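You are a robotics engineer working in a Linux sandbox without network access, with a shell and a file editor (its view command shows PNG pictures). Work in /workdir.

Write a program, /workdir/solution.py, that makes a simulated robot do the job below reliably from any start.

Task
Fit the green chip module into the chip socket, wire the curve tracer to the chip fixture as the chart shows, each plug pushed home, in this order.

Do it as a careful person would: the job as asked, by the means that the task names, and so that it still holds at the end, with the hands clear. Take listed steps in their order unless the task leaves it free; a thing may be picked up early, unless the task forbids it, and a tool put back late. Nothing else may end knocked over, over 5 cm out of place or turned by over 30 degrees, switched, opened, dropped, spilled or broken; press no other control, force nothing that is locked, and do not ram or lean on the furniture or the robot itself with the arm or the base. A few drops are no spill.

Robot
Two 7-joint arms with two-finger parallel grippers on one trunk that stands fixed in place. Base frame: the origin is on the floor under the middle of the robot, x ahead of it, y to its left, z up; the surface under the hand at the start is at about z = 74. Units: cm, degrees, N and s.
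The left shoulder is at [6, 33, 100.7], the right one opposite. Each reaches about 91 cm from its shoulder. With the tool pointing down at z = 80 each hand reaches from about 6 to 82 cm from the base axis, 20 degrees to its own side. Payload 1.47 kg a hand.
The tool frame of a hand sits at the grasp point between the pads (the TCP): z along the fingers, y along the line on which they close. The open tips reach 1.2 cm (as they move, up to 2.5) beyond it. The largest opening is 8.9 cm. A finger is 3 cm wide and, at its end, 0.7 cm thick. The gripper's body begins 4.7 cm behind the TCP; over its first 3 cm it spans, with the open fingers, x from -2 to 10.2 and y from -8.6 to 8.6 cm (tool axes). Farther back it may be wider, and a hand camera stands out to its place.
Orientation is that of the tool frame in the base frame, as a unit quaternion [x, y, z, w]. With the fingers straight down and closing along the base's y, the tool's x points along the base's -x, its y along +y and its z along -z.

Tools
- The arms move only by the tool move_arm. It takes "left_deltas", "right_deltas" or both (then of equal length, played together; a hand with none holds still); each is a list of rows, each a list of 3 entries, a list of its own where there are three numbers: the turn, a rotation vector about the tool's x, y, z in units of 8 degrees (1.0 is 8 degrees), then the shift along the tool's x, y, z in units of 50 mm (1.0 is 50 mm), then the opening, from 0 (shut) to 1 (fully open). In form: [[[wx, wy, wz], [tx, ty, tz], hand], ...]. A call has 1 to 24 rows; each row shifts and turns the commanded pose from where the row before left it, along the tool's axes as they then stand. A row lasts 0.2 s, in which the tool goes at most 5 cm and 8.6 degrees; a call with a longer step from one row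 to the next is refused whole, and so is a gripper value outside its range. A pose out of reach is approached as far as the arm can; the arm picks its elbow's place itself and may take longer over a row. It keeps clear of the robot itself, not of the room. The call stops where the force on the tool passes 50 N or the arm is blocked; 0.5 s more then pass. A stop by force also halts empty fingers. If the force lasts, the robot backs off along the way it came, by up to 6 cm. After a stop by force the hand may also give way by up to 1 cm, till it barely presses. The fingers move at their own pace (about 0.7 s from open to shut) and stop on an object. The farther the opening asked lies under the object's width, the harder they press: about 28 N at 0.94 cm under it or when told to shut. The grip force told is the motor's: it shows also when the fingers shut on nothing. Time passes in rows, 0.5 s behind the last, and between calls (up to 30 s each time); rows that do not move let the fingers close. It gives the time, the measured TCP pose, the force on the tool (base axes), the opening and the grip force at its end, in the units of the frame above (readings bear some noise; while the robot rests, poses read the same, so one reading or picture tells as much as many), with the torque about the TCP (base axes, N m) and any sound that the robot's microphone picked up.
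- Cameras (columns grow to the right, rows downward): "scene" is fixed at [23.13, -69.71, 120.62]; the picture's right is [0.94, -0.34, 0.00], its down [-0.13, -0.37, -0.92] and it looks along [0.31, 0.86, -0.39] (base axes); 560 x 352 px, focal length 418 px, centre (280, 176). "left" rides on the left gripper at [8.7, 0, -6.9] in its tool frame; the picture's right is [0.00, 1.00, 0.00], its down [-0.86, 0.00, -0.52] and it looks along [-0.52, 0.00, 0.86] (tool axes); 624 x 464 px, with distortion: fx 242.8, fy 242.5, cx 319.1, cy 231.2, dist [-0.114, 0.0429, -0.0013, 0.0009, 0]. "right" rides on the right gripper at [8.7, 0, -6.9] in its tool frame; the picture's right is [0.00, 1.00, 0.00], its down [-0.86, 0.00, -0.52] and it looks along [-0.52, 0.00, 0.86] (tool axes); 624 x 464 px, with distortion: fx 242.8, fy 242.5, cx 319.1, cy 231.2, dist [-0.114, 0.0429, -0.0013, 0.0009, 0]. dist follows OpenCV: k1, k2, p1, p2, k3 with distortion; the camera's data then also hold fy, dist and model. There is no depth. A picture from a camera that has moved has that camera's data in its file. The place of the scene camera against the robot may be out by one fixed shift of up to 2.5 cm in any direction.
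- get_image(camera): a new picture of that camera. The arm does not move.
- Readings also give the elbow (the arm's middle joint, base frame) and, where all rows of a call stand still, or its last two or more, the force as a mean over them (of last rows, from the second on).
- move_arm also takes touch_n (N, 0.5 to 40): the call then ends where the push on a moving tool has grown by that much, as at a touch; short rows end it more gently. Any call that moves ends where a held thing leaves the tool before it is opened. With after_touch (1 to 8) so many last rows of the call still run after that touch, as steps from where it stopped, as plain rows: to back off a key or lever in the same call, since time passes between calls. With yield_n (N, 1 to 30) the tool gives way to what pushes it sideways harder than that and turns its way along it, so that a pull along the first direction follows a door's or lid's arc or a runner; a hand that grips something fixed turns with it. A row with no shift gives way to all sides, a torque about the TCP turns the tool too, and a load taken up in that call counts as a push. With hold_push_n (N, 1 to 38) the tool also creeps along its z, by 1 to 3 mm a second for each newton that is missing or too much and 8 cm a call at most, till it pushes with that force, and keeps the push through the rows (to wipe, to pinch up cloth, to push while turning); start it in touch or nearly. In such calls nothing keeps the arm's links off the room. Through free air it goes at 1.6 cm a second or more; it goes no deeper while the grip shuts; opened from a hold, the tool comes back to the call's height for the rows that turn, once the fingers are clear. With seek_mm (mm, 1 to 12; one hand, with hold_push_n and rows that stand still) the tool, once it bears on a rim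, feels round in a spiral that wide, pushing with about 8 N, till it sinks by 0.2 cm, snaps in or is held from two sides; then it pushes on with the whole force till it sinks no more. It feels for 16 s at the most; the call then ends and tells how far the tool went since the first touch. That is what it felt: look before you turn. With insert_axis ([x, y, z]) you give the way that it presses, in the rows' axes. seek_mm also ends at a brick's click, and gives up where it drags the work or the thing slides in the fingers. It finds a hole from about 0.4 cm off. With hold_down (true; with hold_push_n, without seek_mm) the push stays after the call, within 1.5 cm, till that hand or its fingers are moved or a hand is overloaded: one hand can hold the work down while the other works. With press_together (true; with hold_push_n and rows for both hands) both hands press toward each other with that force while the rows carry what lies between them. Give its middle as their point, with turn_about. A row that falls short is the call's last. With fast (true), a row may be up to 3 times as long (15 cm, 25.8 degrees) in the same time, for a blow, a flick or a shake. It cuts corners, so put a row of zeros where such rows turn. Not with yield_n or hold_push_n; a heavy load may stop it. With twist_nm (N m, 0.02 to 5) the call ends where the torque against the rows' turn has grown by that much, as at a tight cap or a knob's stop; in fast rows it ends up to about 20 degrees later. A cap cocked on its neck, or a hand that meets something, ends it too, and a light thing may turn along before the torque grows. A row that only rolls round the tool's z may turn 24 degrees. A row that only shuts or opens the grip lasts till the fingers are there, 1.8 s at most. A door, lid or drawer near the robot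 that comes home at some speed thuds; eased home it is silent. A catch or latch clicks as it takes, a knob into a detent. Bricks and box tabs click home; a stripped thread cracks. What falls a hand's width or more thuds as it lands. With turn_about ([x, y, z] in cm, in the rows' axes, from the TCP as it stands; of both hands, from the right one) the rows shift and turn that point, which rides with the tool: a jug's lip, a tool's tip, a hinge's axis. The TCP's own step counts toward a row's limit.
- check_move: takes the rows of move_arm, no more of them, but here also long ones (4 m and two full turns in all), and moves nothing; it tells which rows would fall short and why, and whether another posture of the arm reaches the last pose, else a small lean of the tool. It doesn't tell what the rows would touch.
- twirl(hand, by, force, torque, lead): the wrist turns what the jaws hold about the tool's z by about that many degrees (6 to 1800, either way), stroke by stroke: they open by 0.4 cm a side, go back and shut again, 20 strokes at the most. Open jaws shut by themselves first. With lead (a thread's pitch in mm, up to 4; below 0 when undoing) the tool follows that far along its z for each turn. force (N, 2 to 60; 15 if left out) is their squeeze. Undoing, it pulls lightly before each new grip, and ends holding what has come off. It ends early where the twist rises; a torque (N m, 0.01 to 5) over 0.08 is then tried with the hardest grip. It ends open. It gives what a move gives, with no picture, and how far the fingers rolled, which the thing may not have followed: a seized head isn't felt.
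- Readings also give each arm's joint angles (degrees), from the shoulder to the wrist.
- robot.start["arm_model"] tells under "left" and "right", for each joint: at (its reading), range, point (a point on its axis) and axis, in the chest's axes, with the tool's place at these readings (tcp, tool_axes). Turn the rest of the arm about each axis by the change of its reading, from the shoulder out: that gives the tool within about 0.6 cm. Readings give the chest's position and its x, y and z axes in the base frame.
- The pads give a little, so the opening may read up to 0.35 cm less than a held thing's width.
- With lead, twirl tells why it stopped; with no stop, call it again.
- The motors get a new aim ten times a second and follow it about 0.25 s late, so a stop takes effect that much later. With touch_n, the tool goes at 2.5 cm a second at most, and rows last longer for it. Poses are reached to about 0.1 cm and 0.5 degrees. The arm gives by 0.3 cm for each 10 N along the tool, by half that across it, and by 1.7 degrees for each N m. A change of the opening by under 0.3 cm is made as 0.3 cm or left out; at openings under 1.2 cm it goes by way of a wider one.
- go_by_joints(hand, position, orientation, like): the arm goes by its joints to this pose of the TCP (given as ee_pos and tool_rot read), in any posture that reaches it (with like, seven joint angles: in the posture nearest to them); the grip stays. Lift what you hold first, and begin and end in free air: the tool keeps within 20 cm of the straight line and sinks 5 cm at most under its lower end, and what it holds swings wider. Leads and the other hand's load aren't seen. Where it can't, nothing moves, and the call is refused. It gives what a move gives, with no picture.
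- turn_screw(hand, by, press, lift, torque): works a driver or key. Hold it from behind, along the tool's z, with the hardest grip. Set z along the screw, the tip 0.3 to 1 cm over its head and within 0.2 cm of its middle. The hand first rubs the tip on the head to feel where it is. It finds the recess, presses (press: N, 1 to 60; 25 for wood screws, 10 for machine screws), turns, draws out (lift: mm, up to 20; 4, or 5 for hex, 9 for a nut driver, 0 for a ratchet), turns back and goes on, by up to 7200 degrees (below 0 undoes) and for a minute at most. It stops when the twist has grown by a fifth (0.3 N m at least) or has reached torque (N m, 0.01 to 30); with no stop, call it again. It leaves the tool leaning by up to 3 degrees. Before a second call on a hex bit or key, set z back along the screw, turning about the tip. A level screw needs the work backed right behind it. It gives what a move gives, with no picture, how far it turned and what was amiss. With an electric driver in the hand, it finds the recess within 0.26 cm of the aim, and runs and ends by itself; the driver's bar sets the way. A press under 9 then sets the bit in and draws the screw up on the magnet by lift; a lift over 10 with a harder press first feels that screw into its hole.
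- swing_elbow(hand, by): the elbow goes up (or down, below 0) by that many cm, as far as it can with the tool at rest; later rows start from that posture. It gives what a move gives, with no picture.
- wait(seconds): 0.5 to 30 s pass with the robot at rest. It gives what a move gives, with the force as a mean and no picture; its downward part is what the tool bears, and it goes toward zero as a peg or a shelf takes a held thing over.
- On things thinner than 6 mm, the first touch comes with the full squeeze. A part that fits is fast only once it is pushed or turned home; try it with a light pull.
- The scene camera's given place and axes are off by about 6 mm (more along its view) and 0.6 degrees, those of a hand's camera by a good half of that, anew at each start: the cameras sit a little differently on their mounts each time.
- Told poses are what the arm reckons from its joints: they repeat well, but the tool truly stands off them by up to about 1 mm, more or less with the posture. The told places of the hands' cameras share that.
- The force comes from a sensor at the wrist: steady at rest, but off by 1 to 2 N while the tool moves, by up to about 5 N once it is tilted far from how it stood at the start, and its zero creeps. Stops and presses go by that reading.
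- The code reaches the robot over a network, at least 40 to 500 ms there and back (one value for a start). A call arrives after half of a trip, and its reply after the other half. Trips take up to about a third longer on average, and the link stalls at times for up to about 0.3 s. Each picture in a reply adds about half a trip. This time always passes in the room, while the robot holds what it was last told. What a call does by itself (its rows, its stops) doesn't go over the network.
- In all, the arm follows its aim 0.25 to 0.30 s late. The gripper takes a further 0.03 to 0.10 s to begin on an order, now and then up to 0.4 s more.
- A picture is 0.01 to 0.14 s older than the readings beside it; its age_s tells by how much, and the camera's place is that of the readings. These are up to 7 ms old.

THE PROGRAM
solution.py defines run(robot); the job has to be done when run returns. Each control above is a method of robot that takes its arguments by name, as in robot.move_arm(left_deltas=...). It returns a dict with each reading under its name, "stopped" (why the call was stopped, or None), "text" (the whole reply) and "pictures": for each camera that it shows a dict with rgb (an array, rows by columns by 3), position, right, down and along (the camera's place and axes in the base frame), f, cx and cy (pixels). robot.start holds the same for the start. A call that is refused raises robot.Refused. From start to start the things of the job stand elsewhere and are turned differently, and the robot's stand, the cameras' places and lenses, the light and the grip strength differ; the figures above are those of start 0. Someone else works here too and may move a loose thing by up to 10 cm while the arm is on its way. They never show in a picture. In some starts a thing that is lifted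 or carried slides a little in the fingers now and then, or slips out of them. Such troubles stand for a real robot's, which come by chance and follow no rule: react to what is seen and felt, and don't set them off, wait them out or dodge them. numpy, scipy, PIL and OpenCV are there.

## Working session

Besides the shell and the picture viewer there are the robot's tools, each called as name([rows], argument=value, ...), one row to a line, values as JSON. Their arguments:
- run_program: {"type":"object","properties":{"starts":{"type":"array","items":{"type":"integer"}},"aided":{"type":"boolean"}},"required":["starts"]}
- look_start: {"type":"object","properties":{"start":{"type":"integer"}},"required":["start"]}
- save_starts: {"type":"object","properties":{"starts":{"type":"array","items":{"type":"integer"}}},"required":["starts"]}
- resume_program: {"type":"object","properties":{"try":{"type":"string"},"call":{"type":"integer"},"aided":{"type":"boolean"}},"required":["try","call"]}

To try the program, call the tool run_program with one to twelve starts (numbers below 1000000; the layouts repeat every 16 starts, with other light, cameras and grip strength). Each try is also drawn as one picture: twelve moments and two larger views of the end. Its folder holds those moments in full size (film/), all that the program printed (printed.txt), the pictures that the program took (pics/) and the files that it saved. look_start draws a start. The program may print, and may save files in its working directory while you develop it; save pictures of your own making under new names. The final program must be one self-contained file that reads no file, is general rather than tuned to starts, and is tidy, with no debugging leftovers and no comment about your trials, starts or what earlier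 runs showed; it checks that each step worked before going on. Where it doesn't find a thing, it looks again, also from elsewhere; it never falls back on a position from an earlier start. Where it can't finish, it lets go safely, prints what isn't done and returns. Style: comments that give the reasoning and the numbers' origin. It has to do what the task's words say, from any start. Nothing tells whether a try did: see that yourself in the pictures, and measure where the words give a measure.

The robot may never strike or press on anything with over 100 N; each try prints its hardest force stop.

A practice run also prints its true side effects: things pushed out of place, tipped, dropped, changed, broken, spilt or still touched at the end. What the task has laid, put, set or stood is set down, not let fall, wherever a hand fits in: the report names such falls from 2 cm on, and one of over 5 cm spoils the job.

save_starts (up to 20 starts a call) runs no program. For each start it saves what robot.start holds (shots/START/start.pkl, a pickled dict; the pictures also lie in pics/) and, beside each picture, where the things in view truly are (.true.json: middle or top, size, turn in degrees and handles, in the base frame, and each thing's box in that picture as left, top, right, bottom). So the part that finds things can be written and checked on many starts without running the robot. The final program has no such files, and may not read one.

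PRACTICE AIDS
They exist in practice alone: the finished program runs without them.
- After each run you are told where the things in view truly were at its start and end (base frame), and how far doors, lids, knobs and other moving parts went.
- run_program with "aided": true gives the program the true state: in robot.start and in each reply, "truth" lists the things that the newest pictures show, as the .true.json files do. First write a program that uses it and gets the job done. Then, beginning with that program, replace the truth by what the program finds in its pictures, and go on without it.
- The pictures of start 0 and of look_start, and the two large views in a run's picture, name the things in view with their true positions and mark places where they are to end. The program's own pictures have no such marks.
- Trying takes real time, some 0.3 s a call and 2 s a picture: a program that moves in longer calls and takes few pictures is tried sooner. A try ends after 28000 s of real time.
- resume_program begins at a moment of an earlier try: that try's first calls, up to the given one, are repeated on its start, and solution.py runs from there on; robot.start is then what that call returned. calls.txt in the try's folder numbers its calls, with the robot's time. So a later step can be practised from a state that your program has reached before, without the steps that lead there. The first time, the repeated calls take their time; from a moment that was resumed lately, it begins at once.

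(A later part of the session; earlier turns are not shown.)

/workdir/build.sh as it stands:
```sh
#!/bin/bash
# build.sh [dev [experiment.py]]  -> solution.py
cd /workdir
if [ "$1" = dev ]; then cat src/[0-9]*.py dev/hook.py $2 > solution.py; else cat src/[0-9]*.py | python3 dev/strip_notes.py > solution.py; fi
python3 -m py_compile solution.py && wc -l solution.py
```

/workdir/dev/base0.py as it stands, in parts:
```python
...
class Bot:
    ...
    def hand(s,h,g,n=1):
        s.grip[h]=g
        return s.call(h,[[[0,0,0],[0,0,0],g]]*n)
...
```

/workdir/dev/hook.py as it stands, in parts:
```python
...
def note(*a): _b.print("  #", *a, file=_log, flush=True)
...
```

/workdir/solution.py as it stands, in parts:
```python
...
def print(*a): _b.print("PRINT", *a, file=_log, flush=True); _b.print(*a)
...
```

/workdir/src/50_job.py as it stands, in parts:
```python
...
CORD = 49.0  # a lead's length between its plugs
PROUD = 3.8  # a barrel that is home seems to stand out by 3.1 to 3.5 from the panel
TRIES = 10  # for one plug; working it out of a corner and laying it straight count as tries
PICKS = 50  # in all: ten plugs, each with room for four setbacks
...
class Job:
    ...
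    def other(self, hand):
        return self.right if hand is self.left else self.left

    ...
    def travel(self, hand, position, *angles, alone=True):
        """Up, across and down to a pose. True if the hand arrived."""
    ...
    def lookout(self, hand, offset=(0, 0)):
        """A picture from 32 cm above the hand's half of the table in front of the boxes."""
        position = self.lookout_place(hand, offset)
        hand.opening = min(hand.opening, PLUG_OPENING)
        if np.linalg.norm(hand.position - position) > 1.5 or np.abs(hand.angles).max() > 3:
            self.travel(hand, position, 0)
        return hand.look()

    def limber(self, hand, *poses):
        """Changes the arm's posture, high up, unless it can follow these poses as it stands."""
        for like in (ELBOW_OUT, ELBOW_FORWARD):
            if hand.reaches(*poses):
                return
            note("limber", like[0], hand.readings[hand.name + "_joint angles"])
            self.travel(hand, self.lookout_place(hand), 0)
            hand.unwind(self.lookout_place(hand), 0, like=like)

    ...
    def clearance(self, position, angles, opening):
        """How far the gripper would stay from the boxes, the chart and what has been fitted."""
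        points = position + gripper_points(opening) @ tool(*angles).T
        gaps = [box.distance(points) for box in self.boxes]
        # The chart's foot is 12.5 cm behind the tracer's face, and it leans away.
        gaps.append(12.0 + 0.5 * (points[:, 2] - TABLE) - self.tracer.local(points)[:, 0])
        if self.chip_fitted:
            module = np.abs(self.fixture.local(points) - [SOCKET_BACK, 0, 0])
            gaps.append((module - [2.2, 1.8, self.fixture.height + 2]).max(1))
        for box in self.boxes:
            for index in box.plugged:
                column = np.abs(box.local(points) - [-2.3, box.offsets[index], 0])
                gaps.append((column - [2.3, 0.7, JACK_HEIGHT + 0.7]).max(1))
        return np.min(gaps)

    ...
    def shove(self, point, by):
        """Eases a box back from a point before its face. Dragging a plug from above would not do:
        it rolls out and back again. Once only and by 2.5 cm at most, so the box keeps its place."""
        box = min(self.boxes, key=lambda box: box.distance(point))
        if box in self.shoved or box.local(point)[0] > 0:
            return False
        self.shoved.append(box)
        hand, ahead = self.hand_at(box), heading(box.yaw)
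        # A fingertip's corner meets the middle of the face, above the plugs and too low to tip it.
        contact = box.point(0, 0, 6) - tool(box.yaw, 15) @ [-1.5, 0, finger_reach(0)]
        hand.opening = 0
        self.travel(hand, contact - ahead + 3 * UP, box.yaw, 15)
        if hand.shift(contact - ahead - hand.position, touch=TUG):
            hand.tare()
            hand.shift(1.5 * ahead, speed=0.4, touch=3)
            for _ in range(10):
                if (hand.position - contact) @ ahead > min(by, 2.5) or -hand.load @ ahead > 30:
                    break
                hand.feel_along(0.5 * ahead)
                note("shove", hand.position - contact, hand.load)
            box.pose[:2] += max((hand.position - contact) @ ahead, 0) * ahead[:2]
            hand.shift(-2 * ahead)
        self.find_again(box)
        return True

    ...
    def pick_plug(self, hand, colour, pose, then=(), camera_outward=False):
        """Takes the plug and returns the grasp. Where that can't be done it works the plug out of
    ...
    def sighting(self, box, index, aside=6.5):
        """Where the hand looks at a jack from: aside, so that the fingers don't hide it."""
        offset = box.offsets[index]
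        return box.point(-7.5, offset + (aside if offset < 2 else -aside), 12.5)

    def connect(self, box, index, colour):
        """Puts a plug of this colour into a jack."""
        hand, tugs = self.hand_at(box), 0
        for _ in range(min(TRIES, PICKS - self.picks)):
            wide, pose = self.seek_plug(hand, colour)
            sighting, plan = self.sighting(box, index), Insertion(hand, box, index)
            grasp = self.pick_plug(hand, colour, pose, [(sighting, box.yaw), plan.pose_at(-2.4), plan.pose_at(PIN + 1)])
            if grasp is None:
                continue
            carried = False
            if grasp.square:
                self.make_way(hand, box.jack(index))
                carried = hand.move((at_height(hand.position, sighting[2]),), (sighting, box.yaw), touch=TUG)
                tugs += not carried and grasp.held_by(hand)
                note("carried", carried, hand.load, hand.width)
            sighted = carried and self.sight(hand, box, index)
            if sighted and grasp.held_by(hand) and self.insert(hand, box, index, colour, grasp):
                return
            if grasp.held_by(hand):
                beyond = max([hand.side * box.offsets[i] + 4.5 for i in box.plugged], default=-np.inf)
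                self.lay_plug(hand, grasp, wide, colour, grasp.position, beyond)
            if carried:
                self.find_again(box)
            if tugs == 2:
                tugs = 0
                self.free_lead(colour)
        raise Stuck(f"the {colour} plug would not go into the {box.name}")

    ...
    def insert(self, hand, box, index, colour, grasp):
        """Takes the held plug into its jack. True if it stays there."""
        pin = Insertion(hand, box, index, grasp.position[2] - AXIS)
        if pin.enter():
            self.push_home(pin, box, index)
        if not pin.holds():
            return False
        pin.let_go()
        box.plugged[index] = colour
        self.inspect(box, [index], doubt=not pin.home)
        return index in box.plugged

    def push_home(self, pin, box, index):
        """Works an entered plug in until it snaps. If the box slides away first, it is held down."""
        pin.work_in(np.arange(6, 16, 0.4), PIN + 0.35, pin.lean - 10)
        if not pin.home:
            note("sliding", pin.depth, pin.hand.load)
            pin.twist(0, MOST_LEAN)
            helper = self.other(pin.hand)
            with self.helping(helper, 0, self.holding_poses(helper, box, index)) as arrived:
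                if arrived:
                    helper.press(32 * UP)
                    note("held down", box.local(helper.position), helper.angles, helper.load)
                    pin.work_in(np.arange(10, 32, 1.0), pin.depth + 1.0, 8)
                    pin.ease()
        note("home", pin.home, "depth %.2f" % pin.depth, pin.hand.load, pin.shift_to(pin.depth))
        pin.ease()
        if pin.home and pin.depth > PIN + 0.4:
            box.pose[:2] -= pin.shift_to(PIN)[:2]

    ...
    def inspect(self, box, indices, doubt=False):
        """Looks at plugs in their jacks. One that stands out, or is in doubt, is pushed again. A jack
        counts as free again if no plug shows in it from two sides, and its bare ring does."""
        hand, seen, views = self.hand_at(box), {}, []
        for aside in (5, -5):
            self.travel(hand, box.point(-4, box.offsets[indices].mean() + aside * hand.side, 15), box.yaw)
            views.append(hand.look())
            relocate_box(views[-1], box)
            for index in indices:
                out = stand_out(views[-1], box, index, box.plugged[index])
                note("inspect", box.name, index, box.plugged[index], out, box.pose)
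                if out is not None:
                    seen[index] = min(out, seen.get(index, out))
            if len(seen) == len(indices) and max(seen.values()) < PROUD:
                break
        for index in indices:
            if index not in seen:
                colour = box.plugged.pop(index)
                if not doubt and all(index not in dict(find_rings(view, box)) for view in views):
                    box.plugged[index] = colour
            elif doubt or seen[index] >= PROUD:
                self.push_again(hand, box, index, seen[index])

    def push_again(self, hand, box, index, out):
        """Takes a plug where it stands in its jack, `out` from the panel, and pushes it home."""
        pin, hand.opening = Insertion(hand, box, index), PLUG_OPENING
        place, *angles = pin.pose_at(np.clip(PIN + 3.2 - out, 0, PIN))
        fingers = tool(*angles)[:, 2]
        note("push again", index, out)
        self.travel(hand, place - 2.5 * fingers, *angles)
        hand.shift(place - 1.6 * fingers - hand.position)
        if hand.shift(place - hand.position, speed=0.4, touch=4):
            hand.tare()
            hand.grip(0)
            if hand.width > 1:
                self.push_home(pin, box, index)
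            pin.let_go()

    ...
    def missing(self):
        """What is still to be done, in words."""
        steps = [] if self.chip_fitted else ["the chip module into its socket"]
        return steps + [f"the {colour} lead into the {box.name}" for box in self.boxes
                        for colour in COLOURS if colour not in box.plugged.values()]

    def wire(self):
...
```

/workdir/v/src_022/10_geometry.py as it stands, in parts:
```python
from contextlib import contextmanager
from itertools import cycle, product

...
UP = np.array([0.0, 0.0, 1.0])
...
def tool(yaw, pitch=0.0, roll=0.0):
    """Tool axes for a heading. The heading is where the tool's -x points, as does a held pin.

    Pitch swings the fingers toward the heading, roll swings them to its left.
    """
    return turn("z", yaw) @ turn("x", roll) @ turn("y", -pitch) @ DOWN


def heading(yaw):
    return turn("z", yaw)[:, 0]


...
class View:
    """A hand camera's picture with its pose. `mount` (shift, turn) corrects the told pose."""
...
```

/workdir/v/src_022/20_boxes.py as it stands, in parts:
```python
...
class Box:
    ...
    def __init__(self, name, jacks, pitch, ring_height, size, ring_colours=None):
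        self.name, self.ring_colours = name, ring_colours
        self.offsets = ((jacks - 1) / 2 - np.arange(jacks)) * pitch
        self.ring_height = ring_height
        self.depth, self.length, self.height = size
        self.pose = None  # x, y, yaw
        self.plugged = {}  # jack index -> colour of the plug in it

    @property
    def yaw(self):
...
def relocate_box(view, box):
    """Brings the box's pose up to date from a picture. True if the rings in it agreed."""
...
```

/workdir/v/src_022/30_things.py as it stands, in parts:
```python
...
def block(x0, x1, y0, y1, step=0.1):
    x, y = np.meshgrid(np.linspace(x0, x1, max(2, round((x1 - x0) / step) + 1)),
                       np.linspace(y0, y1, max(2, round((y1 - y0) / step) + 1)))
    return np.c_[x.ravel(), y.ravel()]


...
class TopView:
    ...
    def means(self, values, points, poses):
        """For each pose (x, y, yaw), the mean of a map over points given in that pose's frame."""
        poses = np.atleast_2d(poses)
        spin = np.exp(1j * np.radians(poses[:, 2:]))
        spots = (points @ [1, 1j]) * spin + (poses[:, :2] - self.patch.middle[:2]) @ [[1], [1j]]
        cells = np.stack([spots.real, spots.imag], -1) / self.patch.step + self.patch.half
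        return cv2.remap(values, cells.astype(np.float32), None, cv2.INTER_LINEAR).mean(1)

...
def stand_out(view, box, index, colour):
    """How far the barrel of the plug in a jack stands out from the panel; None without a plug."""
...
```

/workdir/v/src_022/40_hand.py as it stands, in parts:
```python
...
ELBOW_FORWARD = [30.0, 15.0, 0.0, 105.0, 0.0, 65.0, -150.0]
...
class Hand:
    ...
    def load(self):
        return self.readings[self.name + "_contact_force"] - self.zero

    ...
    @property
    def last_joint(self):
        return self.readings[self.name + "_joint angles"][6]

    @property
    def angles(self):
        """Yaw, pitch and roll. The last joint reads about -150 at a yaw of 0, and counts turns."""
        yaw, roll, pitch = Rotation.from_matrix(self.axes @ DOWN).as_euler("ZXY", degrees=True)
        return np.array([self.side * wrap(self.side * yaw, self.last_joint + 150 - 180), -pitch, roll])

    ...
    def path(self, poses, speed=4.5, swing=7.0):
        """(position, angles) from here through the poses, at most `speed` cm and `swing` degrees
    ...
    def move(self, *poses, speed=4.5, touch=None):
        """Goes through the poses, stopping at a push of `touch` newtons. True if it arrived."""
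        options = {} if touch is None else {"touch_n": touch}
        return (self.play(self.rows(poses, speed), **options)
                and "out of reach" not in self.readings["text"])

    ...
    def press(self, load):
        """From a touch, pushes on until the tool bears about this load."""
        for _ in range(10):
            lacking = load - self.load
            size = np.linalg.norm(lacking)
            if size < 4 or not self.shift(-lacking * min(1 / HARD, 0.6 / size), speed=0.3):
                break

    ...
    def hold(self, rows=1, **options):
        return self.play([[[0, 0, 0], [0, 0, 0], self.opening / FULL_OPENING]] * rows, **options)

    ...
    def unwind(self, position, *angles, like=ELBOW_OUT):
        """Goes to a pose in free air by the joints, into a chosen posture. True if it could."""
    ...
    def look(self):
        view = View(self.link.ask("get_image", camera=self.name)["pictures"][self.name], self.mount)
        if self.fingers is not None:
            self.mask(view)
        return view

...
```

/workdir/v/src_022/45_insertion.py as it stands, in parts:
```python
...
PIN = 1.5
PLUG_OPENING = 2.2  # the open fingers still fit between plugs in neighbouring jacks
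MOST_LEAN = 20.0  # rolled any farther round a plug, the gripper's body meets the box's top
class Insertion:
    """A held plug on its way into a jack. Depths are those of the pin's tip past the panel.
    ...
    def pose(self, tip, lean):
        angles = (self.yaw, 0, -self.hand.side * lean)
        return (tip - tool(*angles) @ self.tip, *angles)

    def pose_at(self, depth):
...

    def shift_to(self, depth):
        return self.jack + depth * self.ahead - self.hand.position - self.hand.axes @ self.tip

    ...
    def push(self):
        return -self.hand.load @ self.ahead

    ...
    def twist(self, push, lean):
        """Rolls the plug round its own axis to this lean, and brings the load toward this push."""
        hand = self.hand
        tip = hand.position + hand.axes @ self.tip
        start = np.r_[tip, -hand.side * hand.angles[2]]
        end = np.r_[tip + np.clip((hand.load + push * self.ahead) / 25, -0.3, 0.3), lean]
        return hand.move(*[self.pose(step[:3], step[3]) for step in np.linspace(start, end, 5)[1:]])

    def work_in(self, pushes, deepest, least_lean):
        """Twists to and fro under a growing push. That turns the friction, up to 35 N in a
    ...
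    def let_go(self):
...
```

View /workdir/v/p.png

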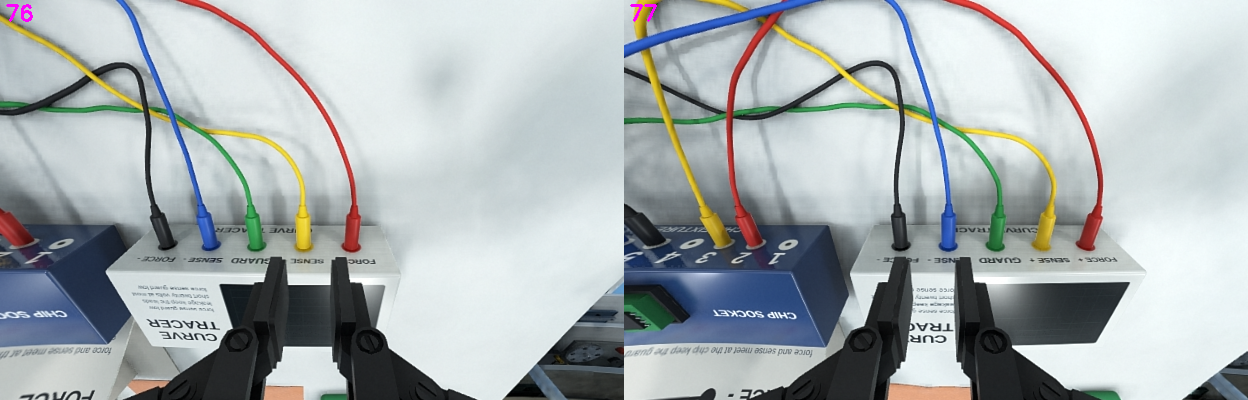

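```bash
cd /workdir && grep -h "mount" runs/032_start*/log.txt | cut -c1-170; grep -h "# inspect curve" runs/032_start100/log.txt | cut -c1-100; cp -r src v/src_032
```

```text
  # curve tracer [65.34 18.48  0.1 ] mount [ 0.4  -0.01  0.15] [-0.05  0.16 -0.22] miss 0.0641379693394839
  # chip fixture [ 65.25 -11.55   0.02] mount [-0.46  0.04  0.7 ] [ 0.    0.55 -0.03] miss 0.03824657830699607
  # curve tracer [59.95 28.17 -0.28] mount [ 0.04 -0.16 -0.44] [ 0.28 -0.59 -0.01] miss 0.07778953598081273
  # chip fixture [58.48 -0.24 -3.25] mount [ 0.11  0.15 -0.06] [-0.35  0.33  0.12] miss 0.03563684269900591
  # curve tracer [60.17 23.5  -0.1 ] mount [ 0.27 -0.01  0.5 ] [-0.17  0.2  -0.01] miss 0.06175449725540716
  # chip fixture [59.25 -7.06 -1.12] mount [ 0.16 -0.14 -0.48] [-0.15  0.07 -0.03] miss 0.03627926903010348
  # curve tracer [65.4  18.4   0.07] mount [-0.31  0.11  0.54] [-0.  -0.5 -0.1] miss 0.052790255794747054
  # chip fixture [ 63.22 -11.08  -2.39] mount [-0.33 -0.24 -0.26] [-0.14 -0.16 -0.1 ] miss 0.031541060730063464
  # curve tracer [65.2  18.43  0.02] mount [ 0.35 -0.01 -0.11] [-0.36  0.32 -0.08] miss 0.027470625799992376
  # chip fixture [ 63.93 -11.26   3.12] mount [-0.2   0.51  0.43] [-0.26 -0.49  0.04] miss 0.030683493730123246
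  # curve tracer [50.25 28.45 -0.13] mount [ 0.05 -0.1   0.66] [0.35 0.07 0.16] miss 0.060391958833591275
  # chip fixture [49.   -1.56  2.08] mount [ 0.31 -0.17  0.08] [ 0.07  0.16 -0.3 ] miss 0.029150795969798082
  # curve tracer [60.41 28.57 -0.  ] mount [ 0.21  0.08 -0.34] [-0.36 -0.21  0.13] miss 0.06464977397251914
  # chip fixture [57.9  -1.53 -2.3 ] mount [ 0.38 -0.2  -0.31] [-0.39  0.65  0.05] miss 0.035073657122580926
  # curve tracer [60.28 33.48  0.13] mount [-0.22  0.09 -0.09] [-0.18 -0.39  0.2 ] miss 0.03131725567457977
  # chip fixture [58.17  4.12  1.38] mount [-0.12  0.1   0.42] [ 0.25 -0.15  0.15] miss 0.03617056563143706
  # curve tracer [60.39 28.56 -0.15] mount [ 0.   -0.24  0.11] [ 0.19  0.21 -0.19] miss 0.08746804054149494
  # chip fixture [58.41 -0.57  4.2 ] mount [ 0.32 -0.29 -0.71] [-0.05  0.28 -0.28] miss 0.04904177819399536
  # curve tracer [55.1  18.34 -0.49] mount [-0.39  0.36  0.36] [ 0.46 -0.31  0.47] miss 0.08352591555420474
  # chip fixture [53.54 -9.76 -1.63] mount [ 0.31 -0.18 -0.61] [0.16 0.14 0.12] miss 0.03822590539758153
  # curve tracer [60.11 28.54 -0.06] mount [0.55 0.16 0.07] [-0.07  0.29 -0.29] miss 0.09024987562769127
  # chip fixture [59.68 -2.06  0.28] mount [ 0.15 -0.08  0.44] [0.51 0.19 0.75] miss 0.0969895965597658
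  # curve tracer [60.17 13.5   0.23] mount [0.44 0.3  0.11] [ 0.24  0.17 -0.26] miss 0.02700854693175359
  # chip fixture [ 58.23 -14.53  -1.87] mount [0.1  0.25 0.22] [-0.15  0.16 -0.08] miss 0.033459077270947546
  # inspect curve tracer 4 black 3.2 [65.24 18.46 -0.06]
  # inspect curve tracer 2 green 3.2 [65.3  18.45  0.  ]
  # inspect curve tracer 3 blue 3.3 [65.32 18.47  0.04]
  # inspect curve tracer 1 yellow 3.35 [65.31 18.46  0.07]
  # inspect curve tracer 0 red 3.35 [65.32 18.48  0.06]
  # inspect curve tracer 4 black 3.1 [65.32 18.48  0.06]
  # inspect curve tracer 2 green 3.25 [65.32 18.48  0.06]
  # inspect curve tracer 3 blue 3.45 [65.32 18.48  0.06]
  # inspect curve tracer 1 yellow 3.35 [65.32 18.48  0.06]
  # inspect curve tracer 0 red 3.3 [65.32 18.48  0.06]
```

```bash
cd /workdir && cat src/30_things.py; cat dev/strip_notes.py
```

```text
# ---------------------------------------------------------------- things on the table
BARREL = 1.2  # a plug: 1.5 pin, 3.0 barrel of this diameter, 1.0 strain relief
AXIS = TABLE + BARREL / 2
CHIP = np.array([3.4, 2.6, 1.6])  # the module's green body
SOCKET = np.array([4.25, 3.45, 0.6])  # the socket's rim, outside
SOCKET_BACK = 3.8  # its middle, behind the fixture's face


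def local_white(image, step, size):
    """The white level round each cell, with everything narrower than `size` closed over."""
    level = cv2.GaussianBlur(image.max(-1), (0, 0), 0.1 / step)
    cells = round(size / step) | 1
    return np.maximum(cv2.morphologyEx(level, cv2.MORPH_CLOSE, np.ones((cells, cells))), 0.3)


def block(x0, x1, y0, y1, step=0.1):
    x, y = np.meshgrid(np.linspace(x0, x1, max(2, round((x1 - x0) / step) + 1)),
                       np.linspace(y0, y1, max(2, round((y1 - y0) / step) + 1)))
    return np.c_[x.ravel(), y.ravel()]


def both_sides(x0, x1, y0, y1):
    return np.r_[block(x0, x1, y0, y1), block(x0, x1, -y1, -y0)]


def border(half, near, far):
    """Points in a band from `near` to `far` outside a rectangle (negative: inside)."""
    (a, b), keep = half, 0.3
    return np.r_[both_sides(keep - a, a - keep, b + near, b + far),
                 both_sides(keep - b, b - keep, a + near, a + far)[:, ::-1]]


def spread(pose, shifts, turns):
    """Poses (x, y, yaw) on a grid round one."""
    return np.stack(np.meshgrid(shifts, shifts, turns), -1).reshape(-1, 3) + pose


class TopView:
    """A picture laid flat on a level plane, sorted into colours, with hidden parts left out."""

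    def __init__(self, view, boxes, middle, size, step=0.1):
        self.view, self.patch = view, level_patch(middle, *size, step)
        self.image = view.sample(self.patch.points)
        self.seen = view.sees(self.patch.points)
        for box in boxes:
            x, y, z = np.meshgrid([-0.2, box.depth + 30], np.array([-1, 1]) * (box.length / 2 + 0.2),
                                  [0, box.height + 0.1])
            self.hide(box.point(x, y, z).reshape(-1, 3))
            for index in box.plugged:
                x, y, z = np.meshgrid([0, -4.2], box.offsets[index] + np.array([-0.9, 0.9]),
                                      JACK_HEIGHT + np.array([-0.8, 0.8]))
                self.hide(box.point(x, y, z).reshape(-1, 3))
        shade = local_white(self.image, step, 2.6)
        self.maps = {name: m * self.seen for name, m in colour_maps(self.image, shade).items()}
        busy = np.max(list(self.maps.values()), 0)
        self.bare = (self.seen & (busy < 0.45) & (self.image.min(-1) > 0.3)).astype(np.float32)

    def hide(self, corners):
        eye = self.view.origin
        scale = (eye[2] - self.patch.middle[2]) / np.maximum(eye[2] - corners[:, 2], 0.5)
        cells = self.patch.cell(eye + (corners - eye) * scale[:, None])
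        covered = np.zeros(self.seen.shape, np.uint8)
        cv2.fillConvexPoly(covered, cv2.convexHull(np.round(cells).astype(np.int32)), 1)
        self.seen &= covered == 0

    def means(self, values, points, poses):
        """For each pose (x, y, yaw), the mean of a map over points given in that pose's frame."""
        poses = np.atleast_2d(poses)
        spin = np.exp(1j * np.radians(poses[:, 2:]))
        spots = (points @ [1, 1j]) * spin + (poses[:, :2] - self.patch.middle[:2]) @ [[1], [1j]]
        cells = np.stack([spots.real, spots.imag], -1) / self.patch.step + self.patch.half
        return cv2.remap(values, cells.astype(np.float32), None, cv2.INTER_LINEAR).mean(1)

    def fit(self, terms, poses):
        """The pose near the given ones where a shape, [(map, points, weight)], fits best."""
        for shift, angle in ((0.12, 4.0), (0.05, 1.5), (0.02, 0.5), (0, 0)):
            scores = sum(w * self.means(values, points, poses) for values, points, w in terms)
            best = poses[np.argmax(scores)]
            poses = spread(best, np.arange(-2, 3) * shift, np.arange(-2, 3) * angle)
        return best, scores.max()

    def blobs(self, values, diameter, level):
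        """Middles of the places where a disc of this diameter is filled to this level."""
        kernel = disc(diameter / self.patch.step).astype(np.float32)
        filled = cv2.filter2D(values, -1, kernel / kernel.sum())
        inside = (filled > level).astype(np.uint8)
        _, _, stats, middles = cv2.connectedComponentsWithStats(inside)
        return [self.patch.point(*middle) for stat, middle in zip(stats[1:], middles[1:])
                if stat[cv2.CC_STAT_AREA] * self.patch.step ** 2 < 14]

    def slant(self, pose):
        """How far an upright centimetre is spread along and across a thing at this pose."""
        sight = (at_height(pose, self.patch.middle[2]) - self.view.origin) @ turn("z", pose[2])
        return np.abs(sight[:2] / sight[2])


def find_plugs(top, colour):
    """Poses of the loose plugs of a colour, best first: the barrel's middle, the pin's heading."""
    own, found = top.maps[colour], []
    for middle in top.blobs(own, 0.9, 0.72):
        poses = spread([*middle[:2], 0], [-0.8, -0.4, 0, 0.4, 0.8], np.arange(0, 360, 12))
        half = np.array([1.5, 0.6])
        for _ in range(2):
            a, b = half
            pose, score = top.fit([(own, block(0.1 - a, a - 0.1, 0.05 - b, b - 0.05, 0.15), 1.0),
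                                   (own, both_sides(-1.3, 1.3, b + 0.05, b + 0.45), -0.7),
                                   (own, block(a + 0.1, a + 0.9, -0.5, 0.5), -0.5),  # the bare pin
                                   (own, both_sides(-a - 0.9, -a - 0.1, 0.45, 0.7), -0.3),
                                   (own, block(-a - 1.5, -a - 0.2, -0.1, 0.1), 0.4)], poses)
            along, across = top.slant(pose)
            half, poses = np.array([1.5 + 0.45 * along, 0.6 * np.hypot(1, across)]), pose[None]
        on_table = top.means(top.bare, border(half, 0.5, 2.0), pose)[0] > 0.3
        if score > 0.8 and on_table and all(np.hypot(*(pose - p)[:2]) > 1 for _, p in found):
            found.append((score, pose))
    return [pose for _, pose in sorted(found, key=lambda item: -item[0])]


def stand_out(view, box, index, colour):
    """How far the barrel of the plug in a jack stands out from the panel; None without a plug."""
    patch = level_patch(box.jack(index) - 3 * heading(box.yaw), 7, 3, 0.05, box.yaw)
    own = colour_maps(view.sample(patch.points), 0.8)[colour]
    x, y = patch.u[0] - 3, np.abs(patch.v[:, 0])
    if own[y < 0.3][:, (x > -2.6) & (x < -1.4)].mean() < 0.6:
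        return None
    # The barrel ends where the colour no longer reaches the sides of the strain relief.
    flanks = own[(y > 0.35) & (y < 0.6)].mean(0)
    step = np.convolve(flanks, np.repeat([1, -1], 14), "same")
    return -x[np.argmax(step * (x > -5.2) * (x < -2.2))]


def follow_cord(top, colour, plug):
    """Poses a centimetre apart along the cord behind a plug, each heading back toward it."""
    pose = np.r_[plug[:2] - 2.0 * heading(plug[2])[:2], plug[2]]
    line, path = block(-2.2, -0.3, -0.1, 0.1), []
    for _ in range(50):
        poses = spread(pose, [0], np.arange(-50, 51, 5))
        # Looking 2 cm ahead, and a liking for straight on, carry the search across other cords.
        cover = top.means(top.maps[colour], line, poses)
        best = np.argmax(cover - np.abs(poses[:, 2] - pose[2]) / 500)
        if cover[best] < 0.25:
            break
        pose = poses[best] - np.r_[heading(poses[best, 2])[:2], 0]
        path.append(pose)
    return path


def find_chip(top):
    """The module's pose (yaw along its long side) in a top view at half its height, or None."""
    maps = colour_maps(top.image, local_white(top.image, top.patch.step, 6.0))
    green, black = np.clip(1.6 * maps["green"], 0, 1) * top.seen, maps["black"] * top.seen
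    body = cv2.morphologyEx(np.clip(green + black, 0, 1), cv2.MORPH_CLOSE, disc(0.6 / top.patch.step))
    best = (1.1, None)
    for middle in top.blobs(body, 2.2, 0.8):
        # Its upper face appears displaced away from the camera: a black chip between green ends.
        sight = middle - top.view.origin
        lid = np.r_[sight[:2] * 0.6 * CHIP[2] / -sight[2], 0]
        for yaw in range(0, 180, 30):
            pose, shifts = np.array([*middle[:2], yaw]), np.arange(-2, 3) * 0.3
            for _ in range(2):
                half = (CHIP[:2] + CHIP[2] * top.slant(pose)) / 2
                inside, outside = border(half, -0.3, 0), border(half, 0, 0.3)
                pose, fit = top.fit([(body, inside, 0.6), (green, inside, 0.4), (green, outside, -0.7),
                                     (body, outside, -0.3)], spread(pose, shifts, [-10, 0, 10]))
                shifts = [0]
            ends = min(top.means(green, block(1.2 * end, 1.5 * end, -0.9, 0.9), pose + lid)[0] for end in (-1, 1))
            chip = top.means(black, block(-0.8, 0.8, -0.6, 0.6), pose + lid)[0]
            score = fit + min(ends, 0.4) + min(chip, 0.4)
            if score > best[0]:
                best = (score, pose)
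    return best[1]


def chip_in_socket(view, fixture):
    """Whether the module's green upper face lies squarely over the socket, at the seated height."""
    middle = fixture.point(SOCKET_BACK, 0, fixture.height + CHIP[2])
    top = TopView(view, [], middle, (12, 12), 0.05)
    green, start = top.maps["green"], [*middle[:2], fixture.yaw]
    pose, score = top.fit([(green, border(CHIP[:2] / 2, -0.3, 0), 1.0),
                           (green, border(CHIP[:2] / 2, 0.3, 0.6), -1.0)],
                          spread(start, np.arange(-3, 4) * 0.2, [0]))
    note("chip seated?", score, pose - start)
    return score > 0.5 and np.hypot(*(pose - start)[:2]) < 0.6


def chip_on_fixture(view, fixture):
    """A top view of the fixture and the pose of the module if it lies there, else None."""
    top = TopView(view, [], fixture.point(fixture.depth / 2, 0, fixture.height + CHIP[2] / 2), (16, 34), 0.08)
    top.seen &= fixture.distance(top.patch.points) < 1.6
    return top, find_chip(top)


def find_socket(view, fixture):
    """The socket's pose from above: a rectangle in the navy top that has no blue in it."""
    middle = fixture.point(SOCKET_BACK, 0, fixture.height + SOCKET[2] / 2)
    top = TopView(view, [], middle, (12, 12), 0.04)
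    tint = (top.image[..., 2] - top.image[..., 0]) / (top.image[..., 2] + 0.05)
    plain = np.clip((0.42 - tint) / 0.3, 0, 1) * np.clip((0.6 - top.image[..., 2]) / 0.2, 0, 1)
    start = np.array([*middle[:2], fixture.yaw])
    half = (SOCKET[:2] + SOCKET[2] * top.slant(start)) / 2
    pose, score = top.fit([(plain, border(half, -0.3, 0), 1.0), (plain, border(half, 0, 0.3), -1.0)],
                          spread(start, np.arange(-4, 5) * 0.2, [0]))
    return pose if score > 0.35 else None


# ---------------------------------------------------------------- the chart
def chart_row(values, patch):
    """The two dots (cells) of the chart's line in one colour, or None."""
    small, large = (np.hypot(*np.mgrid[-14:15, -14:15]) * patch.step < r for r in (0.7, 1.6))
    halo = large & (np.hypot(*np.mgrid[-14:15, -14:15]) * patch.step > 1.2)
    roundness = cv2.filter2D(values, -1, (small / small.sum() - halo / halo.sum()).astype(np.float32))
    dots = np.argwhere((roundness > 0.45) & (roundness == cv2.dilate(roundness, disc(11))))[:, ::-1]
    thick, best = cv2.dilate(values, disc(5)), (0.75, None)
    for left in dots:
        for right in dots:
            run, rise = (right - left) * patch.step
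            if 14 < run < 27 and abs(rise) < 0.25 * run:
                cols, rows = np.round(np.linspace(left, right, 40)).astype(int).T
                beside = values[np.clip(rows + [[-7], [7]], 0, len(values) - 1), cols]
                score = (np.percentile(thick[rows, cols], 15) - beside.mean(1).max()
                         + min(roundness[left[1], left[0]], roundness[right[1], right[0]]))
                if score > best[0]:
                    best = (score, np.array([left, right], float))
    return best[1]


def read_chart(view, face_view, fixture):
    """[(colour, fixture jack index)] in the chart's order from the top, or None.

    Each row is a line in the lead's colour, from the tracer's jack of that colour to a digit.
    The fixture's jacks are numbered in the same type, so its face supplies the samples.
    """
    # The chart leans back by some 35 degrees, about 23 cm behind the fixture's face.
    patch = Patch(fixture.point(23, -5, 12), heading(-90), turn("y", 35) @ -UP, 80, 44, 0.12)
    image = view.sample(patch.points)
    shade = local_white(image, patch.step, 3.2)
    rows = {name: chart_row(values * view.sees(patch.points), patch)
            for name, values in colour_maps(image, shade).items()}
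    if any(row is None for row in rows.values()):
        return None
    order = sorted(rows, key=lambda name: rows[name][1, 1])
    down = (rows[order[-1]][1] - rows[order[0]][1]) / (len(order) - 1)
    ink, likeness = 1 - image.mean(-1) / shade, []
    for name in order:
        left, right = rows[name]
        # On the sheet a digit is 0.245 of the line's length past its end and rows are 0.172 of
        # it apart. Cut out at this scale, it is as large as those on the fixture at 0.05 cm.
        axes = np.c_[(right - left) / 240, down / 0.172 / 240]
        corner = right + 0.245 * (right - left) - axes @ [28, 28]
        digit = cv2.warpAffine(ink, np.c_[axes, corner], (57, 57),
                               flags=cv2.INTER_CUBIC | cv2.WARP_INVERSE_MAP)
        likeness.append([])
        for offset in fixture.offsets:
            sample = Patch(fixture.point(0, offset, fixture.ring_height + 2.1),
                           heading(fixture.yaw - 90), -UP, 1.7, 2.0, 0.05)
            sample = cv2.GaussianBlur(face_view.sample(sample.points).min(-1), (0, 0), 1.0)
            likeness[-1].append(cv2.matchTemplate(digit, sample, cv2.TM_CCOEFF_NORMED).max())
    likeness = np.array(likeness)
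    _, jacks = linear_sum_assignment(-likeness)
    if (jacks != likeness.argmax(1)).any() or likeness.max(1).min() < 0.75:
        return None
    return list(zip(order, jacks.tolist()))


import sys,re
sys.stdout.write(''.join(l for l in sys.stdin if not re.match(r'\s*note\(',l)))
```

```bash
cd /workdir && python3 - <<'E'
import re
def sub(f,a,b,n=1):
    s=open(f).read(); assert s.count(a)==n,(f,a,s.count(a)); open(f,'w').write(s.replace(a,b))
H,I,J,B='src/40_hand.py','src/45_insertion.py','src/50_job.py','src/20_boxes.py'
sub(H,'''    def last_joint(self):
        return self.readings[self.name + "_joint angles"][6]
''','''    def joints(self):
        return self.readings[self.name + "_joint angles"]
''')
sub(H,'self.last_joint + 150 - 180','self.joints[6] + 150 - 180')
sub(J,'note("limber", like[0], hand.readings[hand.name + "_joint angles"])','note("limber", like[0], hand.joints)')
sub(J,'''            self.travel(hand, position, 0)
        return hand.look()
''','''            self.travel(hand, position, 0)
        # With the elbow overhead the first and third joints are in line, and drift against each
        # other. From below -20 degrees, one reach toward the robot can wind both to their stops.
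        if hand.joints[0] < -20 and not any(offset):
            hand.unwind(position, 0, like=ELBOW_FORWARD)
        return hand.look()
''')
sub(I,'''    def shift_to(self, depth):
''','''    def course(self):
        """The poses that the arm has to be able to follow: in, and the twists to either side."""
        home = self.jack + PIN * self.ahead
        return (self.pose_at(-2.4), self.pose_at(PIN + 1),
                self.pose(home, self.lean - 10), self.pose(home, MOST_LEAN))

    def shift_to(self, depth):
''')
sub(I,'''        """Rolls the plug round its own axis to this lean, and brings the load toward this push."""
''','''        """Rolls the plug round its own axis toward this lean, as far as the arm can, and brings the
        load toward this push. False if the robot stopped it."""
''')
sub(I,'''        return hand.move(*[self.pose(step[:3], step[3]) for step in np.linspace(start, end, 5)[1:]])
''','''        hand.move(*[self.pose(step[:3], step[3]) for step in np.linspace(start, end, 5)[1:]])
        return not hand.readings["stopped"]
''')
sub(J,'''            sighting, plan = self.sighting(box, index), Insertion(hand, box, index)
            grasp = self.pick_plug(hand, colour, pose, [(sighting, box.yaw), plan.pose_at(-2.4), plan.pose_at(PIN + 1)])
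''','''            sighting, course = self.sighting(box, index), Insertion(hand, box, index).course()
            grasp = self.pick_plug(hand, colour, pose, [(sighting, box.yaw), *course])
''')
sub(J,'''                    helper.press(32 * UP)
''','''                    helper.press(32 * UP)
                    if helper.readings["stopped"]:  # a stretched arm takes that for a blockage and lets up
                        helper.press(24 * UP)
''')
sub(J,'''PROUD = 3.8  # a barrel that is home seems to stand out by 3.1 to 3.5 from the panel
''','''SEATED, PROUD = 3.3, 3.8  # a barrel that is home seems to stand out by 3.1 to 3.5 from the panel
''')
sub(J,'''            relocate_box(views[-1], box)
            for index in indices:
                out = stand_out(views[-1], box, index, box.plugged[index])
                note("inspect", box.name, index, box.plugged[index], out, box.pose)
                if out is not None:
                    seen[index] = min(out, seen.get(index, out))
            if len(seen) == len(indices) and max(seen.values()) < PROUD:
                break
        for index in indices:
            if index not in seen:
''','''            fixed = relocate_box(views[-1], box)
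            outs = {index: out for index in indices
                    if (out := stand_out(views[-1], box, index, box.plugged[index])) is not None}
            # With no bare ring to go by, the row of plugs itself tells how far the box has crept.
            creep = np.median(list(outs.values())) - SEATED if len(outs) > 2 and not fixed else 0.0
            box.pose[:2] -= creep * heading(box.yaw)[:2]
            note("inspect", box.name, outs, "creep", creep, box.pose)
            seen.update({index: min(out - creep, seen.get(index, np.inf)) for index, out in outs.items()})
            if len(seen) == len(indices) and max(seen.values()) < PROUD:
                break
        for index in indices:
            box.unsure.discard(index)
            if index not in seen:
''')
sub(J,'''            elif doubt or seen[index] >= PROUD:
                self.push_again(hand, box, index, seen[index])
''','''            elif (doubt or seen[index] >= PROUD) and not self.push_again(hand, box, index, seen[index]):
                box.unsure.add(index)
''')
sub(J,'''        """Takes a plug where it stands in its jack, `out` from the panel, and pushes it home."""
        pin, hand.opening = Insertion(hand, box, index), PLUG_OPENING
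        place, *angles = pin.pose_at(np.clip(PIN + 3.2 - out, 0, PIN))
        fingers = tool(*angles)[:, 2]
        note("push again", index, out)
''','''        """Takes a plug where it stands in its jack, `out` from the panel, and pushes it home.
        True if it snapped."""
        pin, hand.opening = Insertion(hand, box, index), PLUG_OPENING
        place, *angles = pin.pose_at(np.clip(PIN + SEATED - 0.1 - out, 0, PIN))
        fingers = tool(*angles)[:, 2]
        note("push again", index, out)
        self.limber(hand, *pin.course())
''')
sub(J,'''                self.push_home(pin, box, index)
            pin.let_go()

''','''                self.push_home(pin, box, index)
            pin.let_go()
        return pin.home

''')
sub(J,'''        return steps + [f"the {colour} lead into the {box.name}" for box in self.boxes
                        for colour in COLOURS if colour not in box.plugged.values()]
''','''        for box in self.boxes:
            home = [colour for index, colour in box.plugged.items() if index not in box.unsure]
            steps += [f"the {colour} plug home into the {box.name}" for colour in COLOURS if colour not in home]
        return steps
''')
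sub(B,'''        self.plugged = {}  # jack index -> colour of the plug in it
''','''        self.plugged = {}  # jack index -> colour of the plug in it
        self.unsure = set()  # jacks whose plugs have neither snapped nor been seen to be home
''')
E
grep -n "last_joint" src/* dev/* | head; cat dev/x_rest.py; grep -n "PIC" runs/032_start107/log.txt | sed -n 66,72p
```

```text
def experiment(robot):
    job = restore(robot)
    job.wire_box(job.fixture, dict(job.wiring[:2]), in_order=True)
    print(job.missing())
523:406 PIC 66 right hover/pick_plug/connect
535:413 PIC 67 right sight/connect
557:431 PIC 68 right inspect/insert/connect
560:433 PIC 69 right lookout/survey
562:434 PIC 70 right lookout/search/seek_plug/connect
565:437 PIC 71 right hover/pick_plug/connect
577:444 PIC 72 right sight/connect
```

```bash
cd /workdir && python3 - <<'E'
def sub(f,a,b,n=1):
    s=open(f).read(); assert s.count(a)==n,(f,a,s.count(a)); open(f,'w').write(s.replace(a,b))
G,H,I,J,B='src/10_geometry.py','src/40_hand.py','src/45_insertion.py','src/50_job.py','src/20_boxes.py'
sub(G,'from contextlib import contextmanager\n','''"""Fits the chip module into its socket, then wires the curve tracer to the fixture by the chart.

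Everything is found with the hand cameras. There is no depth, but the table's height and the
sizes of the equipment are known, so a picture is laid flat on the plane in which a thing must
lie. The left hand works at the tracer, the right one at the fixture:

1. Each hand finds its box by the rings round the jacks, and calibrates its camera on them.
2. The right hand reads the chart, sets the module into the socket and presses it down.
3. Each plug is pinched from above, felt into its jack and twisted home until it snaps.
4. Each step is looked over afterwards, and done again if it did not hold.

Lengths are in centimetres, angles in degrees and forces in newtons, in the robot's base frame.
"""
from contextlib import contextmanager
''')
sub(J,'''SEATED, PROUD = 3.3, 3.8  # a barrel that is home seems to stand out by 3.1 to 3.5 from the panel
''','''SEATED = 3.3  # how far a plug that is home seems to stand out: its barrel, seen askew and blurred
PROUD = SEATED + 0.5  # a third of its pin is then bare, which is well beyond the camera's error
''')
sub(J,'''        """Eases a box back from a point before its face. Dragging a plug from above would not do:
        it rolls out and back again. Once only and by 2.5 cm at most, so the box keeps its place."""''',
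'''        """Eases a box back from a point before its face, since a round plug only rolls under a
        finger that drags it. Once only and by 2.5 cm at most, so the box keeps its place."""''')
E
cat > v/unused.py <<'E'
import ast,sys,re
src=open('/workdir/solution.py').read(); tree=ast.parse(src)
for fn in [n for n in ast.walk(tree) if isinstance(n,ast.FunctionDef)]:
    stores={n.id for n in ast.walk(fn) if isinstance(n,ast.Name) and isinstance(n.ctx,ast.Store)}|{a.arg for a in fn.args.args}
    loads={n.id for n in ast.walk(fn) if isinstance(n,ast.Name) and isinstance(n.ctx,ast.Load)}
    u=stores-loads-{'_','self'}
    if u: print(fn.name,u)
words=re.findall(r'\w+',src)
for n in ast.walk(tree):
    names=[]
    if isinstance(n,(ast.FunctionDef,ast.ClassDef)): names=[n.name]
    elif isinstance(n,ast.alias): names=[n.asname or n.name]
    elif isinstance(n,ast.Attribute) and isinstance(n.ctx,ast.Store): names=[n.attr]
    elif isinstance(n,ast.Name) and isinstance(n.ctx,ast.Store) and n.id.isupper(): names=[n.id]
    for m in names:
        if words.count(m)<2: print('once',m)
print('longest',max(map(len,src.splitlines())), [i+1 for i,l in enumerate(src.splitlines()) if len(l)>112])
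E
./build.sh && python3 v/unused.py; grep -n -i -E "note\(|trial|start [0-9]|earlier|debug|true_socket|open\(" solution.py
cat > v/t_inspect.py <<'E'
import pickle,cv2,numpy as np,sys
sys.path.insert(0,'/workdir')
import solution as S
def view(n):
    d=pickle.load(open(f'/workdir/runs/032_start98/p{n:03d}.pkl','rb')); p=dict(d['pic']); p['rgb']=cv2.imdecode(p['png'],1)[...,::-1]
    return S.View(p,d['state']['hands']['left'][0]),d['state']
class R: start={'left_gripper_width':2.2,'right_gripper_width':2.2}
for extra in (0,0.6,-1.0,-1.8):
    job=S.Job(R); v,st=view(76)
    for b,(pose,pl) in zip(job.boxes,st['boxes']): b.pose,b.plugged=pose.copy(),dict(pl)
    job.tracer.pose[0]+=extra; before=job.tracer.pose.copy()
    it=iter([v,view(77)[0]]); job.left.look=lambda: next(it); job.travel=lambda *a,**k: True
    job.push_again=lambda h,b,i,o: print('  push again',i,o)
    job.inspect(job.tracer,list(job.tracer.plugged)); print(before,job.tracer.pose,job.tracer.unsure,job.missing())
E
python3 v/t_inspect.py
```

```text
1715 solution.py
longest 114 [521]
1661:                earlier = todo[:todo.index(other)] if in_order and other in todo else [colour]
1662:                beyond = max(self.shade_limit(box, jacks[c], plugs[c]) for c in earlier if c in plugs)
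[60.51944984 28.44797679 -0.1236869 ] [60.06945089 28.44894823 -0.1236869 ] set() ['the chip module into its socket']
[61.11944984 28.44797679 -0.1236869 ] [60.06945229 28.45024347 -0.1236869 ] set() ['the chip module into its socket']
[59.51944984 28.44797679 -0.1236869 ] [60.06944856 28.44678948 -0.1236869 ] set() ['the chip module into its socket']
[58.71944984 28.44797679 -0.1236869 ] [59.7694474  28.44571011 -0.1236869 ] set() ['the chip module into its socket']
```

```bash
cd /workdir && sed -n 521p solution.py && python3 - <<'E'
def sub(f,a,b,n=1):
    s=open(f).read(); assert s.count(a)==n,(f,a,s.count(a)); open(f,'w').write(s.replace(a,b))
sub('src/30_things.py','''            ends = min(top.means(green, block(1.2 * end, 1.5 * end, -0.9, 0.9), pose + lid)[0] for end in (-1, 1))
''','''            ends = min(top.means(green, block(1.2 * end, 1.5 * end, -0.9, 0.9), pose + lid)[0]
                       for end in (-1, 1))
''')
E
./build.sh dev
```

```text
            ends = min(top.means(green, block(1.2 * end, 1.5 * end, -0.9, 0.9), pose + lid)[0] for end in (-1, 1))
1797 solution.py
```

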